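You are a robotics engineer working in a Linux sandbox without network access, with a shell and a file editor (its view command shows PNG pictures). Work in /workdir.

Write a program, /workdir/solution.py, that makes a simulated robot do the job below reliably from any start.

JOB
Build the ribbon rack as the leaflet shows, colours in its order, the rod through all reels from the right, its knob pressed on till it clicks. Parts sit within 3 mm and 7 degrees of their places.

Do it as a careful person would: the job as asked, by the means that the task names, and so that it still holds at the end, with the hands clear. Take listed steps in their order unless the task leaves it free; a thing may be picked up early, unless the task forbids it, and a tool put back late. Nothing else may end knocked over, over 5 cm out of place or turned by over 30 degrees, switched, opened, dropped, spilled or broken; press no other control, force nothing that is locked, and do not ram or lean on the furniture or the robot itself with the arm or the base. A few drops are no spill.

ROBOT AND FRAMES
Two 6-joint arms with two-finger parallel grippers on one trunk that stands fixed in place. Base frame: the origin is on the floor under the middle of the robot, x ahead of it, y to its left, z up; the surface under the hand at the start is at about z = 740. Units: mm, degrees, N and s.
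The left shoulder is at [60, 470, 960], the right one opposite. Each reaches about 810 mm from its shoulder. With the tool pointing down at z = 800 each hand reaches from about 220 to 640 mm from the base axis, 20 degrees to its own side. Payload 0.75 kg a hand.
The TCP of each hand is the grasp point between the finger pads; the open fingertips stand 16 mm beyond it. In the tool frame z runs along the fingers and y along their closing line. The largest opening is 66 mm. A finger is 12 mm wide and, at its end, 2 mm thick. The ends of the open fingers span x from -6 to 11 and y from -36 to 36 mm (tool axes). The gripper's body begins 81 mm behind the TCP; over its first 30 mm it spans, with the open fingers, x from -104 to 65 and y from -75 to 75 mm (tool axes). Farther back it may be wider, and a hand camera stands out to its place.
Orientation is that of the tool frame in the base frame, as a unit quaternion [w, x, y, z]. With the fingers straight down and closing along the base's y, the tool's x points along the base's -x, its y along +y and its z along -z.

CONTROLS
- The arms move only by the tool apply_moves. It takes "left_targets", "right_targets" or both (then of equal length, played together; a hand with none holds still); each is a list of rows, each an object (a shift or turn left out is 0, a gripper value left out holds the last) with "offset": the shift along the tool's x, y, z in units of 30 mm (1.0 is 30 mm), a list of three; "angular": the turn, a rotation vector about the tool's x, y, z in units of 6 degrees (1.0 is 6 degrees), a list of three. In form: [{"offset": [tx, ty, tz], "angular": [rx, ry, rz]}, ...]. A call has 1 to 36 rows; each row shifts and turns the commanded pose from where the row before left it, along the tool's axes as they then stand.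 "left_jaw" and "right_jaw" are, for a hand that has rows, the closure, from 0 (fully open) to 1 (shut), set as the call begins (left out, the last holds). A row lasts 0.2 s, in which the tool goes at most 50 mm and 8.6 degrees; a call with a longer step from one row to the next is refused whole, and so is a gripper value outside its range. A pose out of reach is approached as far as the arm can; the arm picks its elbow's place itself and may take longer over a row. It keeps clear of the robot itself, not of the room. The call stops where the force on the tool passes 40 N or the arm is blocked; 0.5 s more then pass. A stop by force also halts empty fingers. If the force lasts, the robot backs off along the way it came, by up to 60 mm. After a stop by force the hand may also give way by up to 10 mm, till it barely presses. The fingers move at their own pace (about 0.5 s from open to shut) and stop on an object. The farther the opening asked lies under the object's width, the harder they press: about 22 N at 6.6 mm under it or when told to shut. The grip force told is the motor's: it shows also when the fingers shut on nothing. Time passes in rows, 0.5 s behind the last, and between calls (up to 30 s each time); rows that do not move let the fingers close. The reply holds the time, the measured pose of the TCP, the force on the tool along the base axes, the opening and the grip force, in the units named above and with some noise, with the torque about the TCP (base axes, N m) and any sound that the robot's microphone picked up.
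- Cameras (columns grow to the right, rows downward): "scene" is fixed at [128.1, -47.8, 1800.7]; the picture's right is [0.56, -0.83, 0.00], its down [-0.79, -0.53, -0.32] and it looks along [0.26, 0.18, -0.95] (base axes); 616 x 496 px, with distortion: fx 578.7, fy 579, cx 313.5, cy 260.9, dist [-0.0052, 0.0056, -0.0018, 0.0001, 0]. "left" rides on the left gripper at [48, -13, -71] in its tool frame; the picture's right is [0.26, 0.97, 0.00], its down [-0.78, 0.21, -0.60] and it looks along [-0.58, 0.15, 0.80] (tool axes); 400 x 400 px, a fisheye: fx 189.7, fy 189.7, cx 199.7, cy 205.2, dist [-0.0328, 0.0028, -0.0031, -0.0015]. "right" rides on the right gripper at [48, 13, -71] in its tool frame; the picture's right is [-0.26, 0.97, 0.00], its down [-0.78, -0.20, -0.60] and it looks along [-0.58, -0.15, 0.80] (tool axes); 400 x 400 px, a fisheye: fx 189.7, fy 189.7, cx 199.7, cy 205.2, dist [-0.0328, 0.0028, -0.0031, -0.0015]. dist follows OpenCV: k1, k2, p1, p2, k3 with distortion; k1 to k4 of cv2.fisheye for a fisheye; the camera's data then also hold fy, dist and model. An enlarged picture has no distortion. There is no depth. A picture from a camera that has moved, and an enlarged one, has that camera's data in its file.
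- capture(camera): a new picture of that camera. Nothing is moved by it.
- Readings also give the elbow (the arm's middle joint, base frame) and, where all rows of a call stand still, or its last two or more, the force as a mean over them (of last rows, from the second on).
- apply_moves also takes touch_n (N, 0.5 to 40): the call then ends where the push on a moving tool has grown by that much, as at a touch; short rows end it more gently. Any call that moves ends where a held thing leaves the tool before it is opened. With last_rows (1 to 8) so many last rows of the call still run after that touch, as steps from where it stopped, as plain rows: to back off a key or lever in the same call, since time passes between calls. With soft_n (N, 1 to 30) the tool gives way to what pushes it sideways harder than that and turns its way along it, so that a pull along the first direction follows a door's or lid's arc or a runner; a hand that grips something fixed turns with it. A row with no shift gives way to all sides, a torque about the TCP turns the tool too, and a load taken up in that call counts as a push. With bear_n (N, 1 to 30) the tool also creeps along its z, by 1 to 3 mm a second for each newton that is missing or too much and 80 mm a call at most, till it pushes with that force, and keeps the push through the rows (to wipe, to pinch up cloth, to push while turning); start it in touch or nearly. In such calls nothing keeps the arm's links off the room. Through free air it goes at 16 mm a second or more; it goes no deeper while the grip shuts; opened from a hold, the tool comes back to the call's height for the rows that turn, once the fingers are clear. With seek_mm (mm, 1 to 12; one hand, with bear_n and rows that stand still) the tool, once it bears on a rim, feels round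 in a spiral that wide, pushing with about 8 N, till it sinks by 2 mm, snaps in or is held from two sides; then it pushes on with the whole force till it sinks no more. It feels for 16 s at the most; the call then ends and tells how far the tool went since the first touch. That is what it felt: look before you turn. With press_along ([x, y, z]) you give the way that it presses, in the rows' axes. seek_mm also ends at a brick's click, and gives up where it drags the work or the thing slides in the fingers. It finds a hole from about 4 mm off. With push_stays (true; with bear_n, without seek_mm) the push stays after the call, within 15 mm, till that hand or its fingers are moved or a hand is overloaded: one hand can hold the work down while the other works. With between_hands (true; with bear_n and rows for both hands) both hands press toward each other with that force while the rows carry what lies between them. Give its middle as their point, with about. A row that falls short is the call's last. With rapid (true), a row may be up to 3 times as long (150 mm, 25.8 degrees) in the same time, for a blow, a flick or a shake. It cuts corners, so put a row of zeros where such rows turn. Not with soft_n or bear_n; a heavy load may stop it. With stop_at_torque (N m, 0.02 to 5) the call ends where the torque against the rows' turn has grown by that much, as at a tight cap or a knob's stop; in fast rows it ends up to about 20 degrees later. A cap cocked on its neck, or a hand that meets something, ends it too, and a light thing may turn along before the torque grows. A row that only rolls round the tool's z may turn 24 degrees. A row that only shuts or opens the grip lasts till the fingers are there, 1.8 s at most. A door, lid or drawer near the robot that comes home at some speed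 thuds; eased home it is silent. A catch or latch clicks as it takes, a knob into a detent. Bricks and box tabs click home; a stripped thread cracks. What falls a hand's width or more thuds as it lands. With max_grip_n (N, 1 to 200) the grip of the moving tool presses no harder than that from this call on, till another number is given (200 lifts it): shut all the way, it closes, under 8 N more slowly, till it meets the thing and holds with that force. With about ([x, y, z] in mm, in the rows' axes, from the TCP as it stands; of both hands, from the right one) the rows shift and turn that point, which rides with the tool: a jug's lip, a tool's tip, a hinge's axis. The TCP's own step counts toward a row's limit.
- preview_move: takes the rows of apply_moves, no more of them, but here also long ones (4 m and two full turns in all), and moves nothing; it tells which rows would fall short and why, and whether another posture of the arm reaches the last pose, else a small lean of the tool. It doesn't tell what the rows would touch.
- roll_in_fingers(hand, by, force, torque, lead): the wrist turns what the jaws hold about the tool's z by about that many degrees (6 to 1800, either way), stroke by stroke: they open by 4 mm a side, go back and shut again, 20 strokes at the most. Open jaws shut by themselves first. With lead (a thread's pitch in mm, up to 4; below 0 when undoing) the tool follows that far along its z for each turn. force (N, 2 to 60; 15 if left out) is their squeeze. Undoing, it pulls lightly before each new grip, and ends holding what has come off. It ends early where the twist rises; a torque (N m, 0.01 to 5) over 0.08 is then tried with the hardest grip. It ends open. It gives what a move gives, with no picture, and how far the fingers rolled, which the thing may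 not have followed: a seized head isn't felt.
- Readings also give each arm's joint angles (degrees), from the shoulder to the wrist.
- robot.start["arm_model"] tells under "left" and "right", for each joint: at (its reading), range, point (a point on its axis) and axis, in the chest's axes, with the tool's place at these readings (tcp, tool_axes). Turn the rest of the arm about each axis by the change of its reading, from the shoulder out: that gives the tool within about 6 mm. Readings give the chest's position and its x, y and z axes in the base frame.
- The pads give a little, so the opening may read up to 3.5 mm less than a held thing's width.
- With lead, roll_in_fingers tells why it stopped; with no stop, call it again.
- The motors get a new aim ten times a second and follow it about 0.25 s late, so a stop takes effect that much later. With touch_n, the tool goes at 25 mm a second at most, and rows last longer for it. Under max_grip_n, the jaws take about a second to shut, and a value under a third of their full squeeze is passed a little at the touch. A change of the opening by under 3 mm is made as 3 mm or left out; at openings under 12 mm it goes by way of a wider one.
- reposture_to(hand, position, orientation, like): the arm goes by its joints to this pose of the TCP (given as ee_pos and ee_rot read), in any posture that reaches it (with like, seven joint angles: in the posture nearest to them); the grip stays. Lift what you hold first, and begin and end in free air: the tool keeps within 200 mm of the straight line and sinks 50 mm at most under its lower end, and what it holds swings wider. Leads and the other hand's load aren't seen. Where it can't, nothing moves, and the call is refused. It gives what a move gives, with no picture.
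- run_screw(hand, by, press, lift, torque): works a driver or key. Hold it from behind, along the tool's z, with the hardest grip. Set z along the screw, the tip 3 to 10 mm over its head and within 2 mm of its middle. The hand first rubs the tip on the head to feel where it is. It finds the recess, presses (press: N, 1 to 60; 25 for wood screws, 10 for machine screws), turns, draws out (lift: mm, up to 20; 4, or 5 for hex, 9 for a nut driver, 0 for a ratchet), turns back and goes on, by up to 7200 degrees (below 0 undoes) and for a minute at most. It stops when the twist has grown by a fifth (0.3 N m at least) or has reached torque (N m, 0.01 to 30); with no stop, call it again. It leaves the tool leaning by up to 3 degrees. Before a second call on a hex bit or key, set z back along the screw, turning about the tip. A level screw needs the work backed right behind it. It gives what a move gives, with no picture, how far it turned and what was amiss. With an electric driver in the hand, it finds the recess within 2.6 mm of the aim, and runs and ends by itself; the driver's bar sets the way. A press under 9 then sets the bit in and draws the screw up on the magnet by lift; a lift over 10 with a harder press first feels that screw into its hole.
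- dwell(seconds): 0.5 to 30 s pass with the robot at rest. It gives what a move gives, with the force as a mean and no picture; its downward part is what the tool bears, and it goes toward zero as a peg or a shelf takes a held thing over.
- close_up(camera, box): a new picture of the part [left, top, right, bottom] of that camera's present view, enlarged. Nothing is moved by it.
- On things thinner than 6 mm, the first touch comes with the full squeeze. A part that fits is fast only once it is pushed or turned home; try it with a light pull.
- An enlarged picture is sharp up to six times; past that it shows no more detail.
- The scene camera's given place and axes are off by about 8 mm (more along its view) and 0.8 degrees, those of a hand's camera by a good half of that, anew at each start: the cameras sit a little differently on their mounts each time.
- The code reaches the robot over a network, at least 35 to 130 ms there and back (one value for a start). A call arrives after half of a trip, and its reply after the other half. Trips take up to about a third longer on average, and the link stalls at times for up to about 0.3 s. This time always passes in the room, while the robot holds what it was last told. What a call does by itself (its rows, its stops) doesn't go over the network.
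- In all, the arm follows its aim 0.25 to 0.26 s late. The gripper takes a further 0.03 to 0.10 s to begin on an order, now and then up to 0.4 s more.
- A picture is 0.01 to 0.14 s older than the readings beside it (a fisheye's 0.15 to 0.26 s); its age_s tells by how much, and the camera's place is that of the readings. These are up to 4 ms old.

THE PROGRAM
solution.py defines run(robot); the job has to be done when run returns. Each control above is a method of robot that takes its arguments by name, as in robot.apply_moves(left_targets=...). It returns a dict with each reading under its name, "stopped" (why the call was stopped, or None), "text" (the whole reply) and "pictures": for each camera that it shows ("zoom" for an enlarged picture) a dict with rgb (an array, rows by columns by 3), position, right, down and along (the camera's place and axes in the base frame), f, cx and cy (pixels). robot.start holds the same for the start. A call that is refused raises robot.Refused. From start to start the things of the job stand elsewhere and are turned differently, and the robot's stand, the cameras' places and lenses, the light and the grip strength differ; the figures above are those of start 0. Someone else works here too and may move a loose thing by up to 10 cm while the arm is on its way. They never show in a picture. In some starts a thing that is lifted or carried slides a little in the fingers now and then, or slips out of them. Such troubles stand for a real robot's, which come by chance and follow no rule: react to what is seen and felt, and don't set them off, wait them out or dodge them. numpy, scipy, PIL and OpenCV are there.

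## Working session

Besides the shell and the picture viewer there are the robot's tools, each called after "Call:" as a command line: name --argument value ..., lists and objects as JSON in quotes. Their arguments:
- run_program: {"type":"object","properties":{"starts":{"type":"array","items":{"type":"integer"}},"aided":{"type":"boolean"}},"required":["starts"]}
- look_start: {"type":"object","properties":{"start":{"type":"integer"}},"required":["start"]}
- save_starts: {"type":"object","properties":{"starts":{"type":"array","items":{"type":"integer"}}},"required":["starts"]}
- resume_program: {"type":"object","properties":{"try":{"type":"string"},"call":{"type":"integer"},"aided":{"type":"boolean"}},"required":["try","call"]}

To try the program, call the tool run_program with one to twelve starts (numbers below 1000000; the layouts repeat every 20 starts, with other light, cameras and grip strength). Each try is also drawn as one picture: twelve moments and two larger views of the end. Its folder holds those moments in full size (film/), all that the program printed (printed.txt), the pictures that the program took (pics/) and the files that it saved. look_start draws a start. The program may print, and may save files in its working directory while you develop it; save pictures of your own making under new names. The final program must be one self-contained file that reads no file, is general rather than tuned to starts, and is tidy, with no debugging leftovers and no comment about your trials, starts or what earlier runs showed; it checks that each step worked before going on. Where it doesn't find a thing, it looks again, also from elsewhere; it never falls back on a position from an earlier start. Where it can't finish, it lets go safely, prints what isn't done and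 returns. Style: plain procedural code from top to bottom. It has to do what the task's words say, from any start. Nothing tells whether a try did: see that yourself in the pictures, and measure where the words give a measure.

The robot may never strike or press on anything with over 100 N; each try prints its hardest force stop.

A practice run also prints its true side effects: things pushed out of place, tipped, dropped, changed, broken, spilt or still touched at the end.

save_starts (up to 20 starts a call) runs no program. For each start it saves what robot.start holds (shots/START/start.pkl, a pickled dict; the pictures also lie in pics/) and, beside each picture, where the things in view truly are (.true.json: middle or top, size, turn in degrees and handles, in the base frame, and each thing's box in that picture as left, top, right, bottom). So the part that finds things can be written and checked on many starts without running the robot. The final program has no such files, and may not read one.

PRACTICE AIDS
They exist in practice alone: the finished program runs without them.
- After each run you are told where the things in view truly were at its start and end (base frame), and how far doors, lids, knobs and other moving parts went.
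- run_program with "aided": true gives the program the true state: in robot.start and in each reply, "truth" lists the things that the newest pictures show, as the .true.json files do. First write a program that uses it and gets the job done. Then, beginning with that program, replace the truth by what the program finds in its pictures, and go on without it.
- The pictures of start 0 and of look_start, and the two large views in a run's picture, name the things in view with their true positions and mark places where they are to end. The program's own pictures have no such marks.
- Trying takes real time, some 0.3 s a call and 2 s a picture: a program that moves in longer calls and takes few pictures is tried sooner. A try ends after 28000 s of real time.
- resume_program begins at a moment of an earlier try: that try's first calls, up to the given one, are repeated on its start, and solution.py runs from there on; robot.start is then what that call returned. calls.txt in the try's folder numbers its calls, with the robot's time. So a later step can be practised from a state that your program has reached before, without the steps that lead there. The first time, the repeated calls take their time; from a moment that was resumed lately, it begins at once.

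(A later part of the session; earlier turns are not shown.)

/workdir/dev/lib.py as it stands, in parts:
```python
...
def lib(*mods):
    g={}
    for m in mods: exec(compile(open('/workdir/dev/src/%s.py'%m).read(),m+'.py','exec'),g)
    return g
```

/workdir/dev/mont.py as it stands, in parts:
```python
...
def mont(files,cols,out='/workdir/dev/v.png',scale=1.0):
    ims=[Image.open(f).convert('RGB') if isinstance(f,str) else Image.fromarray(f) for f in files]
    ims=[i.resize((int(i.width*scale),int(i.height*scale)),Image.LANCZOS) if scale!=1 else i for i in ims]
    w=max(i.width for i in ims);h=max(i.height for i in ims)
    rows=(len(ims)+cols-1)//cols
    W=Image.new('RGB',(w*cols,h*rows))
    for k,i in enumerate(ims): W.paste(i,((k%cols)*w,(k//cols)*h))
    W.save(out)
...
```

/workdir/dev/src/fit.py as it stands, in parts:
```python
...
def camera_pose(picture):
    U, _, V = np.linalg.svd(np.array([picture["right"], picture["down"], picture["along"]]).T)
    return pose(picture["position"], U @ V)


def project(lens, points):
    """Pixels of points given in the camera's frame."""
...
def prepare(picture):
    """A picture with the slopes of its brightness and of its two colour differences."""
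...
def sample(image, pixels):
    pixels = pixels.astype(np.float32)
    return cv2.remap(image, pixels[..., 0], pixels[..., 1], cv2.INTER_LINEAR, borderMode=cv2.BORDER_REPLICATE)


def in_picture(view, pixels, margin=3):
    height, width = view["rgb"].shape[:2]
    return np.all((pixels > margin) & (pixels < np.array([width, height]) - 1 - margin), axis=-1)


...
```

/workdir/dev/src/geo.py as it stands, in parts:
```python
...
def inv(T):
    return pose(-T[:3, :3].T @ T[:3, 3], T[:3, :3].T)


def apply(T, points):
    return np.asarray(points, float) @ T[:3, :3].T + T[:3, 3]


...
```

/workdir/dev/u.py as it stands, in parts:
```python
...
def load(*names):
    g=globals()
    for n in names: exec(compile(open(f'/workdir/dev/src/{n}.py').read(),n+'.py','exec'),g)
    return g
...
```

```bash
cd /workdir/dev/src; cat steps.py truth.py debug.py x6.py x7.py; cat ../lib.py ../t_site.py ../layouts.py ../mont.py
```

```text
# ---------------------------------------------------------------- putting the parts in

ROD_Z = SLOT_FLOOR + HOLE_Z
SEAT = {"end 0": shift(END_X[0], 0, SLOT_FLOOR), "end 1": shift(END_X[1], 0, SLOT_FLOOR),
        **{"divider %d" % k: shift(x, ROD_Y, SLOT_FLOOR) for k, x in enumerate(DIVIDER_X)},
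        **{"reel " + colour: shift(x, ROD_Y, REEL_Z) for colour, x in BAY_X.items()},
        "rod": shift(84.5, ROD_Y, ROD_Z), "knob": shift(-95, ROD_Y, ROD_Z),
        "bar": shift(0, NOTCH_Y, SLOT_FLOOR + NOTCH_Z + 6)}


def in_rack(w, hand, T):
    """The tool pose at which the part in a hand has the pose T in the rack."""
    return carrying(w, hand, where(w, "base") @ T)


def take(w, hand, name, grips, goals, clear, limits):
    """Lifts a part with the grip that suits one of its poses in the rack best, and returns that pose."""
    ready(w, hand)
    anchor(w, hand)
    base = where(w, "base")
    score, grip, goal = best_grip(w, hand, name, grips, [base @ T for T in goals], clear)
    if score < -10:
        raise Trouble("the %s hand cannot get at the %s" % (hand, name))
    grasp(w, hand, name, grip, clear, limits)
    move(w, hand, [raised(where(w, hand), 30)], 40)
    check_grip(w, hand)
    return inv(base) @ goal


def rolled(w, hand, seat, rise):
    """The seat of the round part in a hand, rolled so that the hand comes from above, as far as it can reach."""
    def worth(T):
        _, back, down = (T @ inv(w["value"][held(w, hand)]))[:3, 2] * [1, 1, -1]
        return min(room_at(hand, raised(in_rack(w, hand, T), rise)), 15) - 20 * abs(np.arctan2(back, down))

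    return max((seat @ turn(EX, a) for a in range(-180, 180, 4)), key=worth)


def see_work(w, hand, corners, names=(), camera=None):
    """Looks at a part of the rack, and at how the part in the hand stands to it."""
    check_grip(w, hand)
    name, camera = held(w, hand), camera or hand
    view = snap(w, camera, apply(where(w, "base"), corners))
    if not observe(w, camera, [view], "base"):
        raise Lost("base")
    if not see_held(w, camera, view, name):
        raise Trouble("the camera does not show the %s in the fingers" % name)
    for other in names:
        observe(w, camera, [view], other)


def line_up(w, hand, T, point, limits, degrees=1.2):
    """Brings a point of the part in a hand to where it is when the part has the pose T in the rack."""
    return settle(w, hand, in_rack(w, hand, T), where(w, "base"), limits, apply(w["value"][held(w, hand)], point), degrees)


def check_seat(w, hand, name, spread, corners):
    """Looks at a part that was let go, and returns how it stands to its seat."""
    jostle(w, "base")
    hang(w, name, "base", w["value"][name], spread)
    if not all(look(w, hand, apply(where(w, "base"), corners), ["base", name])):
        raise Lost(name)
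    return inv(SEAT[name]) @ w["value"][name]


def seat_plate(w, name):
    """Sets an end or a divider in its slot: the front corner goes in first and finds the slot's end."""
    hand, seat = "left", SEAT[name]
    half, height, lean = (46, 66, 4) if kind_of(name) == "end" else (30, 62, 6)
    corner, foot = -half * EY, np.array([-half * EY, half * EY])
    region = box_corners(seat[0, 3] + np.array([-45, 45]), (-58, 50), (0, 75))

    def leaning(back, depth, degrees=lean):
        return seat @ shift(0, back - half, BASE_TOP - SLOT_FLOOR - depth) @ turn(EX, degrees) @ shift(y=half)

    if held(w, hand) != name:
        take(w, hand, name, [grip_at((0, 0, height), 90, tilt) for tilt in (22, 28, 34, 16, 40)], [leaning(3, 0)], 8, (2, 1, 2))
    travel(w, hand, in_rack(w, hand, leaning(3, -30)))
    for _ in range(4):
        see_work(w, hand, region)
        move(w, hand, [in_rack(w, hand, leaning(3, -6))], 40)
        see_work(w, hand, region)
        line_up(w, hand, leaning(3, -5), corner, (0.6, 1.5, 3))
        move(w, hand, [in_rack(w, hand, T) for T in (
            leaning(3, 5), leaning(-1.5, 5.5), leaning(-1, 8, 0), leaning(0, 11.5, 0))], 20)
        jostle(w, "base")
        loosen(w, name, 3 * slip_of(w, name))
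        see_work(w, hand, region)
        if apply(between(w, "base", name), foot)[:, 2].max() < SLOT_FLOOR + 4.5:
            break
        move(w, hand, [raised(where(w, hand), 25)], 40)
    else:
        raise Trouble("the %s does not go into its slot" % name)
    release(w, hand, 6, "base")
    move(w, hand, [raised(where(w, hand), 40), drawn_in(hand, where(w, "base") @ shift(20, 0, 45) @ between(w, "base", hand))])
    w["value"][name] = seat
    off = check_seat(w, hand, name, spread_of([0.3, 0.7, 2], [3, 1.5, 0.4]), region)
    if apply(off, foot)[:, 2].max() > 2.5:
        raise Trouble("the %s is not down in its slot" % name)


REEL_GRIPS = {"red": ((3, -5), (3, 0), (3, 5), (4, 10)), "purple": ((-3, 15), (-3, 20), (-3, 10))}


def seat_reel(w, name):
    """Lowers a reel, held across its width, between its two plates."""
    hand, seat = "left", SEAT[name]
    x = seat[0, 3]
    plates = [n for n in SEAT if kind_of(n) in ("end", "divider") and abs(SEAT[n][0, 3] - x) < 20]
    region = box_corners((x - 45, x + 45), (-58, 58), (0, 110))
    if held(w, hand) != name:
        ways = REEL_GRIPS.get(name.split()[1], ((0, 8), (0, 14), (0, 0), (0, -8)))
        grips = [turn(EX, lean) @ grip_at((dx, 0, 1), 0, tilt) for dx, tilt in ways for lean in (0, 10, 20, -10)]
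        take(w, hand, name, grips, [seat @ turn(EX, a) for a in (0, 10, -10, 20, -20)], 8, (1.5, 1, 1.5))
    seat = rolled(w, hand, seat, 85)
    travel(w, hand, in_rack(w, hand, raised(seat, 85)))
    for _ in range(4):
        see_work(w, hand, region, plates)
        move(w, hand, [in_rack(w, hand, raised(seat, 70))], 40)
        see_work(w, hand, region, plates)
        faces = [apply(w["value"][n], [THICKNESS[kind_of(n)] / 2 * np.sign(x - SEAT[n][0, 3]), 0, 73])[0] for n in plates]
        above = shift(np.mean(faces) - x) @ seat
        line_up(w, hand, raised(above, 69), -29 * seat[2, :3], (0.6, 2, 4))
        move(w, hand, [in_rack(w, hand, raised(above, 50))], 25)
        see_work(w, hand, region)
        if between(w, "base", name)[2, 3] < REEL_Z + 55:
            break
        move(w, hand, [raised(where(w, hand), 22)], 40)
    else:
        raise Trouble("the %s does not go between its plates" % name)
    move(w, hand, [in_rack(w, hand, raised(seat, 25))], 30)
    move(w, hand, [in_rack(w, hand, raised(seat, -0.5))], 30)
    release(w, hand, 8, "base")
    move(w, hand, [where(w, hand) @ shift(z=-15), lifted(hand, where(w, hand) @ shift(z=-15), 45)])
    w["value"][name] = SEAT[name]
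    off = check_seat(w, hand, name, spread_of([1, 1.5, 2], [0.01, 1.5, 1.5]), region)
    if np.abs(off[:3, 3]).max() > 3:
        raise Trouble("the %s does not sit on its ribs" % name)


ROD_TIP = -ROD_LENGTH * EX
ROD_GRIPS = [turn(EX, lean) @ grip_at((9, 0, 0), 180, tilt) for lean in (0, 15, -15) for tilt in (25, 15, 35)]


def rod_tip(w):
    return apply(between(w, "base", "rod"), ROD_TIP)


def thread_rod(w, name):
    """Holds the rod by its head and feeds it through the rack from the right, a bay at a time."""
    hand = "right"
    if held(w, hand) != name:
        take(w, hand, name, ROD_GRIPS, [SEAT[name] @ turn(EX, a) for a in (0, 15, -15)], 9, (1.5, 1.5, 1.5))
    seat = rolled(w, hand, SEAT[name], 0)

    def tip_at(x, dy=0.0, dz=0.0):
        return shift(x + ROD_LENGTH - seat[0, 3], dy, dz) @ seat

    def see_tip():
        see_work(w, hand, box_corners((0, rod_tip(w)[0] + 150), (-58, 58), (0, 84)), ["end 1"], "left")
        if rod_tip(w)[0] > 60:
            look(w, hand, apply(where(w, "base"), box_corners((84, 150), (-30, 58), (0, 84))), ["end 1", name])

    travel(w, hand, in_rack(w, hand, tip_at(115, 0, 10)))
    base = where(w, "base")
    watch(w, "left", apply(base, (80, ROD_Y, ROD_Z)), base[:3, :3] @ [0.1, 1, -0.7], gripper(in_rack(w, hand, seat), 42))
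    see_tip()
    for _ in range(5):
        move(w, hand, [in_rack(w, hand, tip_at(92))], 30)
        see_tip()
        line_up(w, hand, tip_at(91), ROD_TIP, (3, 1, 1), 0.8)
        move(w, hand, [in_rack(w, hand, tip_at(72, 0, 1))], 20)
        jostle(w, "base")
        see_tip()
        if rod_tip(w)[0] < 78:
            break
    else:
        raise Trouble("the rod does not find the first hole")
    drift = np.zeros(2)
    for x in (56, 31, 0, -31, -62, -102):
        for aside in ((0, 0.5), (0, 2.5), (2, 1), (-2, 1), (0, -2)):
            move(w, hand, [in_rack(w, hand, tip_at(x, *(aside - drift)))], 20)
            if rod_tip(w)[0] < x + 5:
                drift += 0.7 * ((between(w, "base", name) - seat)[1:3, 3] - aside)
                break
            move(w, hand, [in_rack(w, hand, tip_at(rod_tip(w)[0] + 10))], 20)
            jostle(w, "base", 3, 1)
            if not look(w, "left", corners_of(w, "base"), ["base"])[0]:
                raise Lost("base")
        else:
            raise Trouble("the rod does not get through")
    jostle(w, "base")
    watch(w, "left", apply(base, (-95, ROD_Y, ROD_Z)), base[:3, :3] @ [0.3, 1, -0.7])
    see_work(w, hand, box_corners((-110, -30), (-58, 58), (0, 84)), ["end 0"], "left")
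    if between(w, "base", name)[0, 3] > seat[0, 3] + 2.5:
        raise Trouble("the rod is not home")


STIFFNESS = np.array([4.0, 4.3, 3.8, 1.2, 2.1, 0.5])


def squeeze(w, pushes, bias):
    """One step of pressing: each hand is kept at a pose and leads it by as much as its force takes."""
    aims = {}
    for hand, (goal, force) in pushes.items():
        q = reading_for(w, hand, goal)
        T, points, axes = chain(hand, q)
        torques = np.cross(axes, apply(T, PINCH) - points) @ force / 1000
        bias[hand] = bias[hand] + 0.5 * (q - w["joints"][hand])
        aims[hand] = [q + lead_of(hand, q)[0] + np.radians(torques / STIFFNESS) + bias[hand]] * 3
    command(w, aims)


def press_knob(w, name):
    """Sets the knob on the rod's tip and presses it home against the right hand, which holds the rod's head."""
    hand = "left"
    region = box_corners((-130, -30), (-58, 58), (0, 84))
    if held(w, hand) != name:
        grips = [turn(EY, -90) @ grip_at((0, 0, 2), yaw, tilt) for tilt in (42, 45, 38) for yaw in range(-180, 180, 15)]
        take(w, hand, name, grips, [SEAT[name] @ turn(EX, a) for a in range(-180, 180, 15)], 10, (1.5, 1.5, 1.5))
    seat = rolled(w, hand, SEAT[name], 20)
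    travel(w, hand, in_rack(w, hand, shift(-35, 0, 15) @ seat))
    for x in (-26, -19):
        see_work(w, hand, region, ["end 0", "rod"])
        move(w, hand, [in_rack(w, hand, shift(x) @ seat)], 30)
    see_work(w, hand, region, ["end 0", "rod"])
    line_up(w, hand, shift(-19) @ seat, 10 * EX, (2.5, 0.8, 0.8))
    move(w, hand, [in_rack(w, hand, shift(-2) @ seat)], 15)
    see_work(w, hand, region, ["end 0"])
    axis, holding = where(w, "base")[:3, 0], where(w, "right")
    bias = {h: np.zeros(6) for h in SIDE}
    for force in range(3, 34, 3):
        along = inv(seat) @ between(w, "base", name)
        squeeze(w, {hand: (in_rack(w, hand, shift(along[0, 3]) @ seat), force * axis), "right": (holding, -force * axis)}, bias)
        dbg('  press', force, 'knob', six(inv(seat) @ between(w, 'base', name)) * _DEG, 'rod', six(inv(SEAT['rod']) @ between(w, 'base', 'rod')) * _DEG, w['reply']['left_force'], w['reply']['right_force'])
        if "click" in w["reply"]["text"]:
            break
    command(w, {h: led(w, h, [w["joints"][h]] * 3) for h in SIDE})
    jostle(w, "base", 3, 1)
    see_work(w, hand, region, ["end 0"])
    release(w, hand, 8, "base")
    move(w, hand, [where(w, hand) @ shift(z=-30)])
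    release(w, "right", 8, "base")
    move(w, "right", [where(w, "right") @ shift(z=-30)])
    w["value"][name] = seat
    check_seat(w, hand, name, spread_of([3, 1, 1], [0.01, 1.5, 1.5]), region)


def lay_bar(w, name):
    """Lays the guide bar in the notches of the two ends."""
    hand = "right"
    region = box_corners((-100, 100), (-58, 20), (0, 100))
    if held(w, hand) != name:
        grips = [grip_at((0, 0, 2.5), yaw, tilt) for tilt in (15, 25, 5, 35) for yaw in (0, 180)]
        take(w, hand, name, grips, [SEAT[name], SEAT[name] @ turn(EZ, 180)], 9, (3, 1.5, 1.5))
    seat = max((SEAT[name], SEAT[name] @ turn(EZ, 180)), key=lambda T: room_at(hand, in_rack(w, hand, T)))
    travel(w, hand, in_rack(w, hand, raised(seat, 35)))
    for _ in range(4):
        see_work(w, hand, region, ["end 0", "end 1"])
        move(w, hand, [in_rack(w, hand, raised(seat, 18))], 30)
        see_work(w, hand, region, ["end 0", "end 1"])
        line_up(w, hand, raised(seat, 18), np.zeros(3), (0.8, 0.7, 3), 0.8)
        move(w, hand, [in_rack(w, hand, raised(seat, -1))], 20)
        see_work(w, hand, region)
        if apply(between(w, "base", name), [80 * EX, -80 * EX])[:, 2].max() < seat[2, 3] + 4:
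            break
        move(w, hand, [raised(where(w, hand), 25)], 40)
    else:
        raise Trouble("the bar does not go into its notches")
    release(w, hand, 4, "base")
    move(w, hand, [lifted(hand, where(w, hand), 50)])
    w["value"][name] = seat
    check_seat(w, hand, name, spread_of([2, 1, 2], [1, 1, 0.5]), region)


# ======== DEV ONLY: start from the truth
def init_truth(w,things,rest=None):
    tr={}
    for t in things: tr.setdefault(t['name'],[]).append(t)
    def put(name,T): hang(w,name,None,T,upright_spread(T,2,.2,.1,1))
    t=tr['ribbon rack base'][0]; put('base',flat_pose(*t['centre'][:2],t['yaw']))
    ends=sorted(tr['rack end'],key=lambda t:-t['centre'][1])
    S=flat_pose(*np.mean([t['centre'][:2] for t in ends],0),ends[0]['yaw']); put('stand',S)
    for n,x in zip(['end 0','divider 3','divider 2','divider 1','divider 0','end 1'],range(-100,101,40)):
        hang(w,n,'stand',shift(x,0,6),spread_of([.3,.7,.1],[.1,.4,.3]))
    R={c:np.array(tr[c+' satin reel'][0]['centre'],float) for c in BAY_X}
    order=sorted(R,key=lambda c:-R[c][1]); d=R[order[-1]]-R[order[0]]
    put('cradle',flat_pose(*R[order[2]][:2],np.degrees(np.arctan2(d[1],d[0]))))
    for k,c in enumerate(order): hang(w,'reel '+c,'cradle',shift(54*k-108,0,38),spread_of([1,.4,.3],[.01,.5,1]))
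    t=tr['rod knob'][0]; put('knob',shift(*t['centre'])@turn(EY,90))
    t=tr['reel rod'][0]; T=shift(*t['centre'])@turn(EZ,t['yaw']-90)@shift(83); put('rod',T)
    put('rest',T@shift(-70,-30,-20))
    t=tr['guide bar'][0]; put('bar',shift(*t['centre'])@turn(EZ,t['yaw']))
    w['patch']=ConvexHull(np.vstack([corners_of(w,n)[:,:2] for n in w['things']])).equations


# ======== DEV ONLY
import pickle, time as _time
from PIL import Image as _Image
np.set_printoptions(precision=2,suppress=True,linewidth=200)
_LOG=open('log.txt','w'); _N=[0]; _CALLS=[]; _SHOT={}
def dbg(*a):
    print('[%d]'%_N[0],*a,file=_LOG,flush=True)
class _Wrap:
    def __init__(s,r): s._r=r; s.start=r.start; s.Refused=r.Refused
    def __getattr__(s,n):
        def f(**k):
            try: r=getattr(s._r,n)(**k)
            except s.Refused as e:
                dbg('REFUSED',n,e); _CALLS.append((n,k,str(e))); raise
            _N[0]+=1
            _CALLS.append((n,k,{a:({c:{x:y for x,y in p.items() if x!='rgb'} for c,p in b.items()} if a=='pictures' else b) for a,b in r.items()}))
            if r.get('stopped'): dbg('STOPPED',r['stopped'])
            extra=[l for l in r['text'].split('\n') if not l.startswith(('time','left','right','chest','stopped')) and 'of its own' not in l and l!='taken']
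            if extra: dbg('TEXT',extra)
            return r
        return f
def _draw(w,camera,view,name,fit):
    key=id(view)
    if key not in _SHOT:
        _SHOT.clear() if len(_SHOT)>6 else None
        _SHOT[key]=(view,'ov_%04d_%s_%d.jpg'%(_N[0],camera[0],len(_SHOT)),cv2.resize(view['rgb'],None,fx=1.5,fy=1.5,interpolation=cv2.INTER_CUBIC),[])
    _,fn,im,names=_SHOT[key]
    shape=finger_shape(opening(w,name)) if name in SIDE else shape_of(name)
    col=[(0,255,0),(0,255,255),(255,255,0),(255,0,255)][len(names)%4]; names.append(name)
    pts=visible_edges(view,shape,fit['pose'],screens(w,camera,name))[0]
    for u in project(view,apply(fit['pose'],pts)) if len(pts) else []:
        cv2.circle(im,(int(((u[0]+.5)*1.5-.5)*16),int(((u[1]+.5)*1.5-.5)*16)),11,col,-1,cv2.LINE_AA,4)
    cv2.putText(im,'%d %s %.2f'%(_N[0],name,fit['match']),(4,14*len(names)),0,.45,col,1,cv2.LINE_AA)
    _Image.fromarray(im).save(fn,quality=88)
_match=match
def match(w,camera,views,name,*a,**k):
    t=_time.time()
    fit=_match(w,camera,views,name,*a,**k)
    if fit is None: dbg('  match',camera,name,None)
    else:
        dbg('  match',camera,name,'n',fit['count'],'m %.2f odd %.1f'%(fit['match'],fit['odd']),'chg',fit['change']*[1,1,1,57.3,57.3,57.3],'sd',np.sqrt(np.diag(np.linalg.inv(np.linalg.inv(fit['spread'])+fit['info'])))*[1,1,1,57.3,57.3,57.3],'%.1fs'%(_time.time()-t))
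        for v in views: _draw(w,camera,v,name,fit)
    return fit
_settle=settle
def settle(w,hand,goal,frame,limits,point=PINCH,*a,**k):
    n=_N[0]; o0=miss(w,hand,goal,point); R=frame[:3,:3].T
    ok=_settle(w,hand,goal,frame,limits,point,*a,**k); o=miss(w,hand,goal,point)
    dbg('  settle',hand,ok,_N[0]-n,'from',R@o0[0],R@np.degrees(o0[1]),'to',R@o[0],R@np.degrees(o[1]))
    return ok
_travel=travel
def travel(w,hand,goal,*a,**k):
    t=_time.time(); _travel(w,hand,goal,*a,**k); o=miss(w,hand,goal,PINCH)
    dbg('  travel',hand,'at',where(w,hand)[:3,3].round(1),'miss',o[0],np.degrees(o[1]),'room %.0f'%room_at(hand,goal),'w',opening(w,hand),'%.1fs'%(_time.time()-t))
_set_jaw=set_jaw
def set_jaw(w,hand,width):
    _set_jaw(w,hand,width); dbg('  jaw',hand,width,opening(w,hand),w['reply'][hand+'_grip_force'])
_DEG=np.array([1,1,1,57.3,57.3,57.3])
_see_work=see_work
def see_work(w,hand,*a,**k):
    _see_work(w,hand,*a,**k); n=held(w,hand); dbg('  WORK',n,six(inv(SEAT[n])@between(w,'base',n))*_DEG)
_check_seat=check_seat
def check_seat(w,hand,name,*a,**k):
    r=_check_seat(w,hand,name,*a,**k); dbg('  SEAT',name,six(r)*_DEG); return r
_move=move
def move(w,hand,goals,*a,**k):
    _move(w,hand,goals,*a,**k); o=miss(w,hand,goals[-1],PINCH)
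    dbg('  move',hand,'at',where(w,hand)[:3,3].round(1),'miss',o[0],np.degrees(o[1]),'F',w['reply'][hand+'_force'],'w',opening(w,hand))
def save_world(w):
    pickle.dump({k:v for k,v in w.items() if k not in ('robot','reply')},open('w_%d.pkl'%_N[0],'wb'))
def load_world(robot):
    """resume: /workdir/dev/resume.txt lists run folders; the one whose saved time fits is taken"""
    import glob
    best=None
    for line in open('/workdir/dev/resume.txt').read().split('\n'):
        if line.strip():
            run,n=line.split(); w=pickle.load(open('/workdir/runs/%s/w_%s.pkl'%(run,n),'rb'))
            d=sum(np.linalg.norm(w['read'][h][:3,3]-robot.start[h+'_ee_pos']) for h in SIDE)
            if best is None or d<best[0]: best=(d,w,int(n),run)
    d,w,n,run=best; _N[0]=n; w['robot']=robot; take_reply(w,robot.start); dbg('RESUMED',run,n,d)
    return w
_run=run
def run(robot):
    r=_Wrap(robot)
    try: _run(r)
    finally: pickle.dump(dict(start=robot.start,calls=_CALLS),open('calls.pkl','wb'))


def run(robot):
    w = new_world(robot)
    init_truth(w, robot.start['truth'])
    for hand in SIDE:
        anchor(w, hand)
    try:
        lay_base(w)
        dbg('BASE', where(w,'base')[:3,3], yaw_of(where(w,'base')))
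        for name in ("end 1", "end 0", "divider 0", "divider 1", "divider 2", "divider 3"):
            dbg('STEP', name)
            seat_plate(w, name)
        for c in BAY_X:
            dbg('STEP', c)
            seat_reel(w, "reel " + c)
        for name, step in (("rod", thread_rod), ("knob", press_knob), ("bar", lay_bar)):
            dbg('STEP', name)
            step(w, name)
        park(w, 'left'); park(w, 'right')
        print('all done')
    except Trouble as e:
        dbg('TROUBLE', repr(e)); print('TROUBLE', repr(e), _N[0])


def run(robot):
    import pickle,sys
    sys.path.insert(0,'/workdir/dev')
    from layouts import things
    n,B = (8,(452,19,-110)) if robot.start['time']<380 else (15,(460,38,-102))
    class R: pass
    r=R(); r.start=pickle.load(open('/workdir/shots/%d/start.pkl'%n,'rb'))
    w = new_world(r); init_truth(w, things(n)); w['robot']=robot; take_reply(w,robot.start)
    T=flat_pose(*B); hang(w,'base',None,T,upright_spread(T,4,.2,.1,2))
    for name in list(SEAT)[:11]: hang(w,name,'base',SEAT[name],spread_of(.5,.5)); w['done'].append(name)
    for hand in SIDE:
        anchor(w, hand)
    move(w,'left',[raised(where(w,'left'),30)],60,66)
    try:
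        ready(w,'left')
        for name, step in (("rod", thread_rod), ("knob", press_knob), ("bar", lay_bar)):
            dbg('STEP', name); set_jaw(w,'left',None); save_world(w)
            step(w, name)
        park(w, 'left'); park(w, 'right')
        print('all done')
    except Trouble as e:
        dbg('TROUBLE', repr(e)); print('TROUBLE', repr(e), _N[0])
import pickle,sys,numpy as np
np.set_printoptions(precision=2,suppress=True,linewidth=200)
def lib(*mods):
    g={}
    for m in mods: exec(compile(open('/workdir/dev/src/%s.py'%m).read(),m+'.py','exec'),g)
    return g
from lib import *
from layouts import things
import time
g=lib('geo','shape','parts','fit','belief','room','move','grip','site','truth'); globals().update(g)
class R: pass
W=np.full((4*300,5*400,3),255,np.uint8); S=.36
for n in range(20):
    r=R(); r.start=pickle.load(open(f'/workdir/shots/{n}/start.pkl','rb')); w=new_world(r); init_truth(w,things(n))
    im=np.full((300,400,3),255,np.uint8); P=lambda p:(int(200-p[1]*S),int(300-p[0]*S))
    def draw(name,T,col):
        pts=apply(T,body_of(name)['skin'])[:,:2]; pts=pts[ConvexHull(pts).vertices]; cv2.polylines(im,[np.array([P(p) for p in pts])],True,col,1,cv2.LINE_AA)
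    for nm in w['things']: draw(nm,where(w,nm),(90,90,90))
    t=time.time(); msg=[]
    def set_aside(w,name,swept): msg.append('aside '+name); w['value'][name]=shift(0,2000)@w['value'][name]
    def slide_base(w,h,grip,poses):
        msg.append('%s x%.0f tilt %.0f n%d'%(h,apply(grip,PINCH)[0],np.degrees(np.arccos(-grip[2,2])),len(poses)))
        for T in poses: cv2.circle(im,P(T[:3,3]),1,(255,0,0),-1)
        for T in poses[::4]: draw('base',T,(255,220,200))
        w['value']['base']=poses[-1]
    g.update(set_aside=set_aside,slide_base=slide_base,ready=lambda *a:True)
    try: lay_base(w)
    except Trouble as e: msg.append(str(e))
    site=where(w,'base'); draw('base',site,(200,0,200))
    print(n,site[:2,3],round(yaw_of(site)),'room',[round(min(room_at(h,site@T) for T in ps)) for h,ps in RACK_WORK.items()],'%.1fs'%(time.time()-t),msg)
    cv2.putText(im,str(n),(5,20),0,0.6,(0,0,0));cv2.rectangle(im,(0,0),(399,299),(0,0,0))
    W[n//5*300:n//5*300+300,n%5*400:n%5*400+400]=im
cv2.imwrite('/workdir/dev/v.png',W)
import json,numpy as np,cv2
def things(n):
    T={}
    for c in ['scene','left','right']:
        for t in json.load(open(f'/workdir/shots/{n}/pics/000_{c}.true.json'))['things']:
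            T.setdefault((t['name'],tuple(t['centre'])),t)
    return list(T.values())
if __name__=='__main__':
    S=0.33
    W=np.full((4*250,5*400,3),255,np.uint8)
    names=set()
    for n in range(20):
        im=np.full((250,400,3),255,np.uint8)
        P=lambda x,y:(int(200-y*S),int(250-x*S))
        for s in (470,-470): cv2.circle(im,P(60,s),int(595*S),(200,200,200),1)
        for t in things(n):
            names.add((t['name'],tuple(t['size'])))
            a=np.radians(t['yaw']);sx,sy,sz=t['size']
            if 'reel' in t['name'] and 'satin' in t['name']: sx,sy=24,58
            if t['name']=='reel rod': sx,sy=10,202
            u=np.array([np.cos(a),np.sin(a)]);v=np.array([-u[1],u[0]])
            c=np.array(t['centre'][:2])
            pts=np.array([P(*(c+i*u*sx/2+j*v*sy/2)) for i,j in[(-1,-1),(1,-1),(1,1),(-1,1)]])
            col={'ribbon rack base':(180,100,255),'reel rod':(0,160,220),'guide bar':(0,0,120),'rod knob':(0,0,0)}.get(t['name'],(50,120,50))
            cv2.polylines(im,[pts],True,col,1,cv2.LINE_AA)
            if t['name']=='ribbon rack base': cv2.circle(im,P(*(c-v*45)),3,col,-1)
        cv2.putText(im,str(n),(5,20),0,0.6,(0,0,0));cv2.rectangle(im,(0,0),(399,249),(0,0,0))
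        W[n//5*250:n//5*250+250,n%5*400:n%5*400+400]=im
    cv2.imwrite('/workdir/dev/v.png',W);print(names)
import sys
from PIL import Image
def mont(files,cols,out='/workdir/dev/v.png',scale=1.0):
    ims=[Image.open(f).convert('RGB') if isinstance(f,str) else Image.fromarray(f) for f in files]
    ims=[i.resize((int(i.width*scale),int(i.height*scale)),Image.LANCZOS) if scale!=1 else i for i in ims]
    w=max(i.width for i in ims);h=max(i.height for i in ims)
    rows=(len(ims)+cols-1)//cols
    W=Image.new('RGB',(w*cols,h*rows))
    for k,i in enumerate(ims): W.paste(i,((k%cols)*w,(k//cols)*h))
    W.save(out)
if __name__=='__main__':
    mont(sys.argv[3:],int(sys.argv[1]),scale=float(sys.argv[2]))
```

View /workdir/start0/pics/000_scene.png

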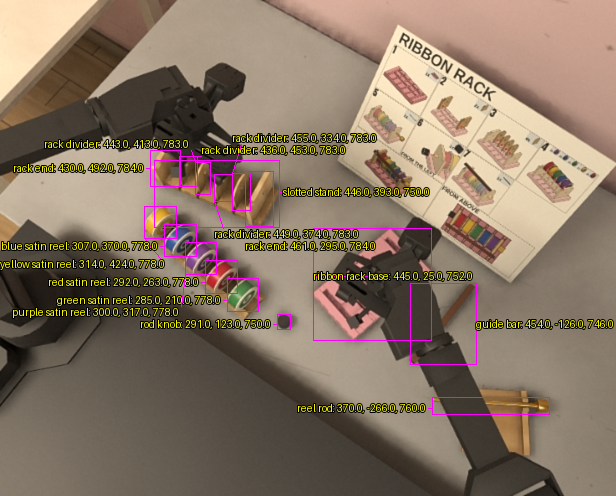

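```bash
cd /workdir/dev; python3 mont.py 4 0.75 $(for n in 0 1 2 3 4 5 6 7 8 9 10 11; do echo ../shots/$n/pics/000_scene.png; done); cat ../shots/8/pics/000_scene.json; ls ../runs/015_start8 | head -50
```

```text
{"position": [-110.5, -178.5, 2096.6], "right": [0.3168, -0.9485, 0.0], "down": [-0.867, -0.2896, -0.4055], "along": [0.3846, 0.1285, -0.9141], "f": 682.5, "cx": 313.5, "cy": 260.9, "fy": 682.8, "dist": [-0.0052, 0.0056, -0.0018, 0.0001, 0], "model": "radial", "age_s": 0.086}calls.pkl
calls.txt
film
film.png
log.txt
ov_0004_l_0.jpg
ov_0006_l_1.jpg
ov_0008_l_2.jpg
ov_0010_l_3.jpg
ov_0012_l_4.jpg
ov_0015_r_5.jpg
ov_0017_r_6.jpg
ov_0019_r_0.jpg
ov_0021_r_1.jpg
ov_0023_r_2.jpg
ov_0026_r_3.jpg
ov_0028_r_4.jpg
ov_0033_l_5.jpg
ov_0034_r_6.jpg
ov_0036_l_0.jpg
ov_0037_r_1.jpg
ov_0041_l_2.jpg
ov_0042_r_3.jpg
ov_0044_l_4.jpg
ov_0045_r_5.jpg
ov_0050_l_6.jpg
ov_0051_r_0.jpg
ov_0059_l_1.jpg
ov_0063_l_2.jpg
pics
printed.txt
solution.py
w_13.pkl
w_60.pkl
```

View /workdir/dev/v.png

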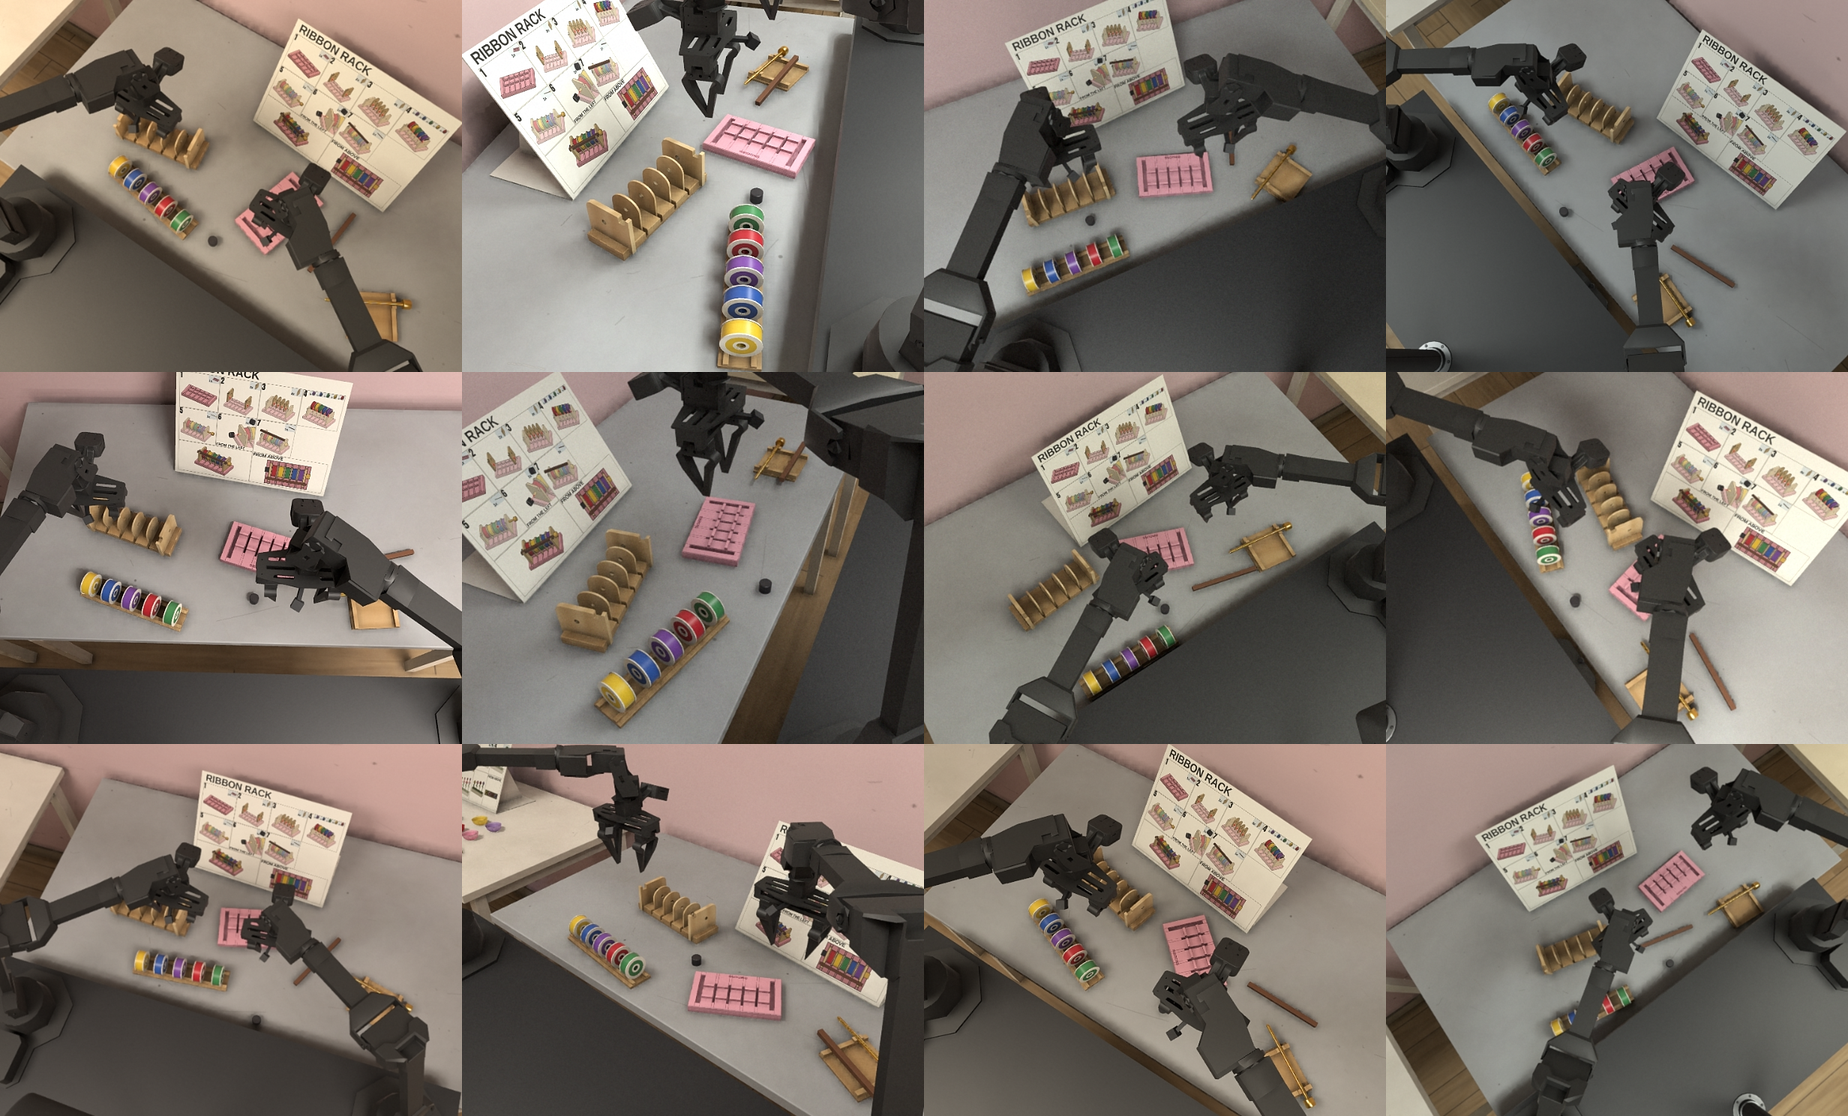

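```bash
cd /workdir/dev; cat > t_plat.py <<'E'
from lib import *
g=lib('geo','shape','parts','fit'); globals().update(g)
# score candidate (x,z) of the platform's top front edge by the edge strength along it
V=[]
for n in range(20):
    p=pickle.load(open(f'/workdir/shots/{n}/start.pkl','rb'))['pictures']['scene']
    V.append((prepare(p),inv(camera_pose(p)),p))
res=[]
for x in range(100,260,4):
    for z in range(740,900,4):
        s=0
        for v,B,p in V:
            P=np.column_stack([np.full(40,x),np.linspace(-300,300,40),np.full(40,z)])
            u=project(v,apply(B,P)); k=in_picture(v,u)
            if k.sum()<3: continue
            l=cv2.GaussianBlur(v['light'],(0,0),2) if 'bl' not in v else v['bl']; v['bl']=l
            a=project(v,apply(B,P+[12,0,0])); b=project(v,apply(B,P-[12,0,0]))
            s+=np.median((sample(l,a[None])-sample(l,b[None]))[0][k])
        res.append((s,x,z))
print(sorted(res)[::-1][:12])
_,x,z=max(res)
ims=[]
for v,B,p in V[:12]:
    im=p['rgb'].copy()
    P=np.column_stack([np.full(40,x),np.linspace(-600,600,40),np.full(40,z)])
    for u in project(v,apply(B,P)): cv2.circle(im,tuple(int(c) for c in u),2,(0,255,0),-1)
    ims.append(im)
from mont import mont
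mont(ims,4,scale=.75)
E
python3 t_plat.py; python3 -c "
import json
for t in json.load(open('/workdir/shots/8/pics/000_scene.true.json'))['things']: print(t)
"
```

```text
[(np.float32(6.9422436), 208, 868), (np.float32(6.9350033), 208, 872), (np.float32(6.933221), 208, 860), (np.float32(6.9259434), 208, 864), (np.float32(6.9104323), 208, 888), (np.float32(6.9066796), 208, 856), (np.float32(6.903943), 208, 848), (np.float32(6.903694), 208, 884), (np.float32(6.8976336), 212, 832), (np.float32(6.89505), 208, 852), (np.float32(6.8950253), 208, 876), (np.float32(6.893202), 208, 880)]
{'name': 'ribbon rack base', 'centre': [482.0, -3.0, 752.0], 'size': [200.0, 116.0, 24.0], 'yaw': -77.0, 'tilt': 0, 'foot_top_z': [740.0, 764.0], 'box': [290, 218, 368, 273]}
{'name': 'rack end', 'centre': [455.0, 400.0, 784.0], 'size': [9.0, 92.0, 76.0], 'yaw': -93.0, 'tilt': 0, 'foot_top_z': [746.0, 822.0], 'box': [148, 206, 164, 228]}
{'name': 'rack divider', 'centre': [453.0, 360.0, 783.0], 'size': [4.0, 60.0, 73.0], 'yaw': -93.0, 'tilt': 0, 'foot_top_z': [746.0, 819.0], 'box': [167, 214, 175, 227]}
{'name': 'rack divider', 'centre': [451.0, 320.0, 783.0], 'size': [4.0, 60.0, 73.0], 'yaw': -93.0, 'tilt': 0, 'foot_top_z': [746.0, 819.0], 'box': [184, 215, 196, 232]}
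{'name': 'rack divider', 'centre': [448.0, 280.0, 783.0], 'size': [4.0, 60.0, 73.0], 'yaw': -93.0, 'tilt': 0, 'foot_top_z': [746.0, 819.0], 'box': [201, 209, 217, 237]}
{'name': 'rack divider', 'centre': [446.0, 240.0, 783.0], 'size': [4.0, 60.0, 73.0], 'yaw': -93.0, 'tilt': 0, 'foot_top_z': [746.0, 819.0], 'box': [218, 217, 233, 243]}
{'name': 'rack end', 'centre': [444.0, 200.0, 784.0], 'size': [9.0, 92.0, 76.0], 'yaw': -93.0, 'tilt': 0, 'foot_top_z': [746.0, 822.0], 'box': [230, 207, 253, 256]}
{'name': 'red satin reel', 'centre': [301.0, 101.0, 778.0], 'size': [58.0, 58.0, 24.0], 'yaw': 96.0, 'tilt': 90, 'foot_top_z': [749.0, 807.0], 'box': [256, 288, 274, 319]}
{'name': 'yellow satin reel', 'centre': [286.0, 262.0, 778.0], 'size': [58.0, 58.0, 24.0], 'yaw': 95.0, 'tilt': 90, 'foot_top_z': [749.0, 807.0], 'box': [179, 274, 200, 303]}
{'name': 'green satin reel', 'centre': [306.0, 47.0, 778.0], 'size': [58.0, 58.0, 24.0], 'yaw': 96.0, 'tilt': 90, 'foot_top_z': [749.0, 807.0], 'box': [282, 294, 299, 324]}
{'name': 'blue satin reel', 'centre': [291.0, 208.0, 778.0], 'size': [58.0, 58.0, 24.0], 'yaw': 95.0, 'tilt': 90, 'foot_top_z': [749.0, 807.0], 'box': [205, 279, 224, 309]}
{'name': 'purple satin reel', 'centre': [296.0, 155.0, 778.0], 'size': [58.0, 58.0, 24.0], 'yaw': 95.0, 'tilt': 90, 'foot_top_z': [749.0, 807.0], 'box': [230, 284, 249, 314]}
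{'name': 'reel rod', 'centre': [395.0, -376.0, 760.0], 'size': [24.0, 24.0, 202.0], 'yaw': -16.0, 'tilt': 90, 'foot_top_z': [748.0, 772.0], 'box': [471, 309, 551, 359]}
{'name': 'guide bar', 'centre': [438.0, -203.0, 746.0], 'size': [190.0, 12.0, 12.0], 'yaw': 153.0, 'tilt': 0, 'foot_top_z': [740.0, 752.0], 'box': [391, 258, 455, 323]}
{'name': 'rod knob', 'centre': [224.0, -87.0, 750.0], 'size': [24.0, 24.0, 20.0], 'yaw': 75.0, 'tilt': 0, 'foot_top_z': [740.0, 760.0], 'box': [336, 361, 348, 375]}
{'name': 'reel cradle', 'centre': [296.0, 155.0, 747.0], 'size': [270.0, 60.0, 14.0], 'yaw': -85.0, 'tilt': 0, 'foot_top_z': [740.0, 754.0], 'box': [176, 283, 307, 330]}
```

View /workdir/dev/v.png

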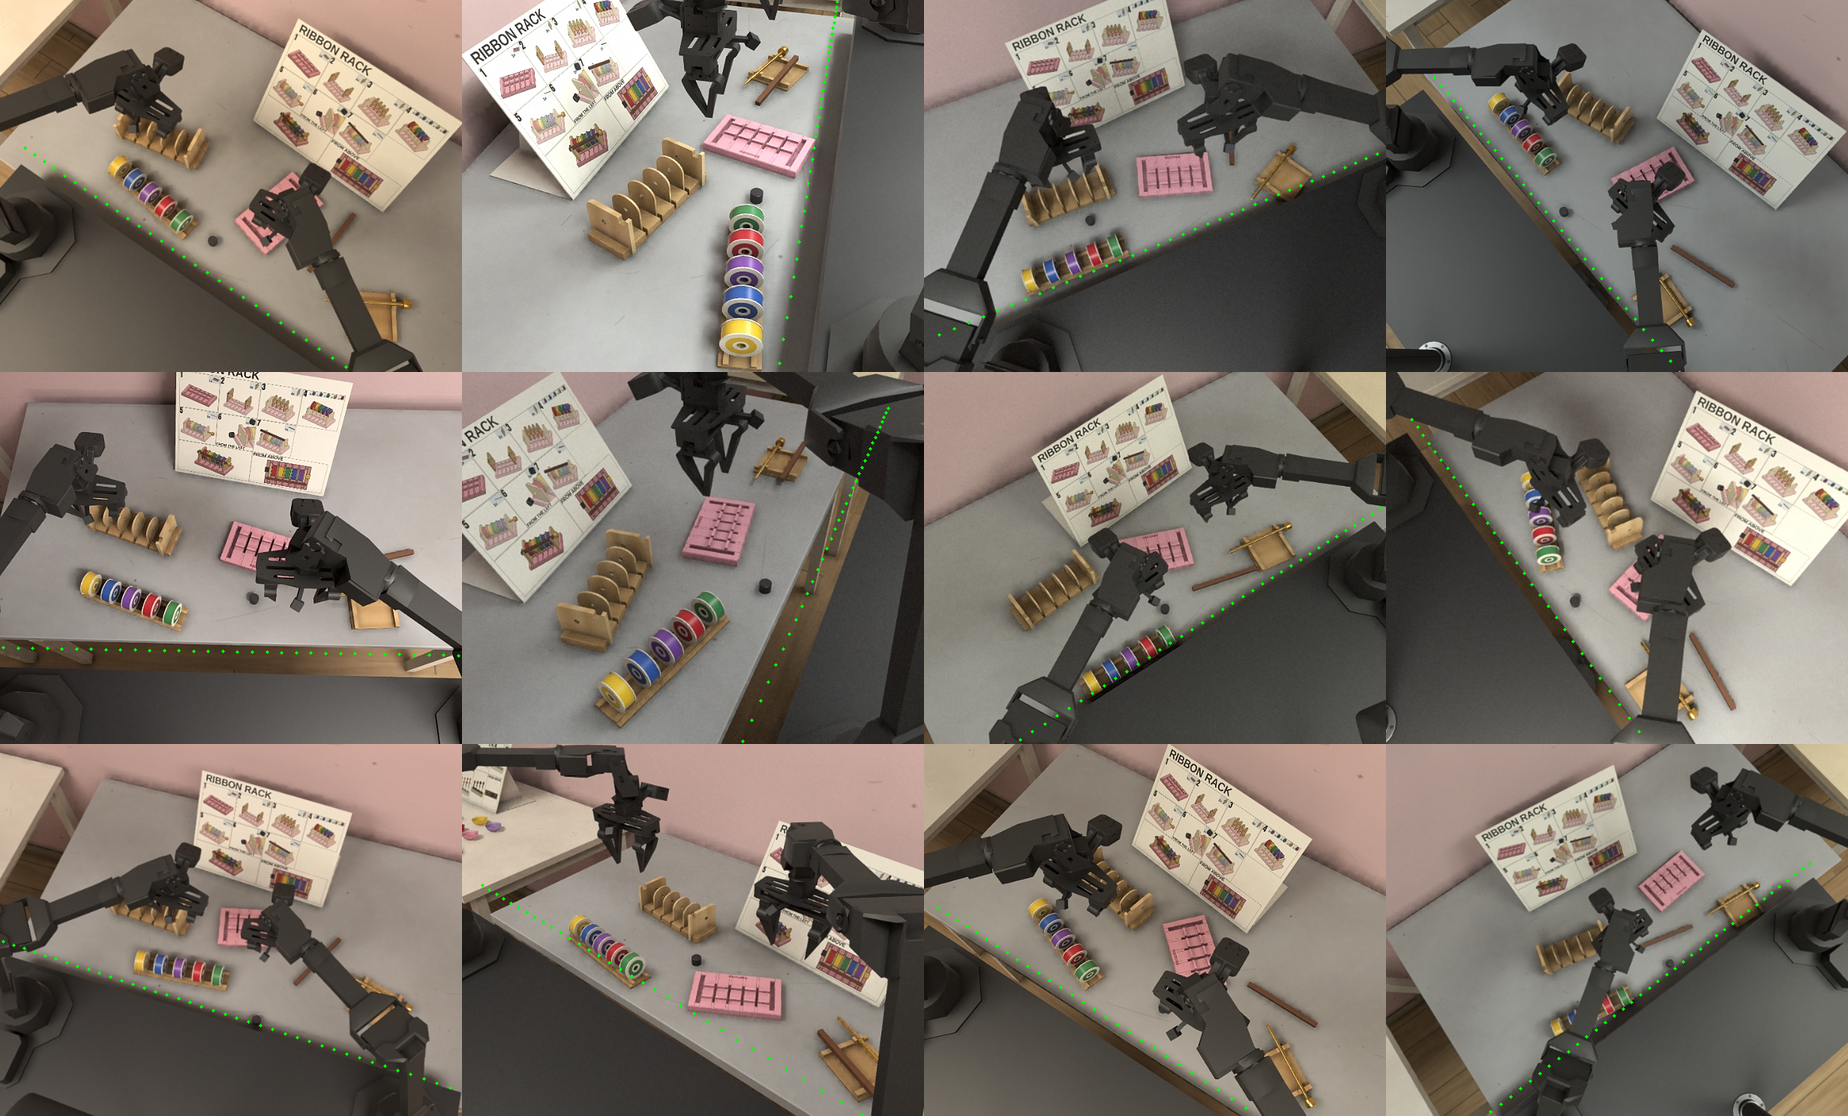

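```bash
cd /workdir/dev; cat > t_plat.py <<'E'
from lib import *
g=lib('geo','shape','parts','fit'); globals().update(g)
pts={4:[(0,393),(533,415)],5:[(397,493),(557,181)],7:[(32,87),(312,488)],9:[(37,248),(424,485)],3:[(45,129),(319,447)],6:[(215,441),(595,207)]}
A=[];b=[]
P={n:pickle.load(open(f'/workdir/shots/{n}/start.pkl','rb'))['pictures']['scene'] for n in range(20)}
for n,us in pts.items():
    p=P[n]; C=camera_pose(p)
    for u in us:
        d=C[:3,:3]@[(u[0]-p['cx'])/p['f'],(u[1]-p['cy'])/p['f'],1]; o=C[:3,3]
        k=d[0]/d[2]; A.append([1,-k]); b.append(o[0]-k*o[2]); print(n,o,[round(o[0]+k*(z-o[2])) for z in (740,800,860)])
(x,z),*_=np.linalg.lstsq(np.array(A),np.array(b),rcond=None); print(x,z,np.array(A)@[x,z]-b)
ims=[]
for n in range(8,20):
    p=P[n]; im=p['rgb'].copy(); B=inv(camera_pose(p))
    Q=np.column_stack([np.full(40,x),np.linspace(-600,600,40),np.full(40,z)])
    for u in project(p,apply(B,Q)): cv2.circle(im,tuple(int(c) for c in u),2,(0,255,0),-1)
    ims.append(im)
from mont import mont
mont(ims,4,scale=.75)
E
python3 t_plat.py
```

```text
4 [  64.    49.2 1770.2] [184, 177, 170]
4 [  64.    49.2 1770.2] [162, 156, 150]
5 [ 134.7  724.9 1408.4] [202, 196, 190]
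5 [ 134.7  724.9 1408.4] [149, 148, 146]
7 [ 174.3 -310.9 1724.6] [180, 179, 179]
7 [ 174.3 -310.9 1724.6] [172, 172, 173]
9 [-236.2 -453.1 1465.5] [193, 158, 122]
9 [-236.2 -453.1 1465.5] [226, 188, 150]
3 [ 129.3 -272.7 2091.5] [147, 146, 146]
3 [ 129.3 -272.7 2091.5] [170, 168, 167]
6 [ -57.7  284.3 2055.2] [227, 214, 201]
6 [ -57.7  284.3 2055.2] [206, 194, 182]
171.52211764362937 818.9513808326733 [ -3.1   17.13 -22.84  24.3   -7.57  -0.97  25.02  -4.25  25.37   3.7  -38.   -18.8 ]
```

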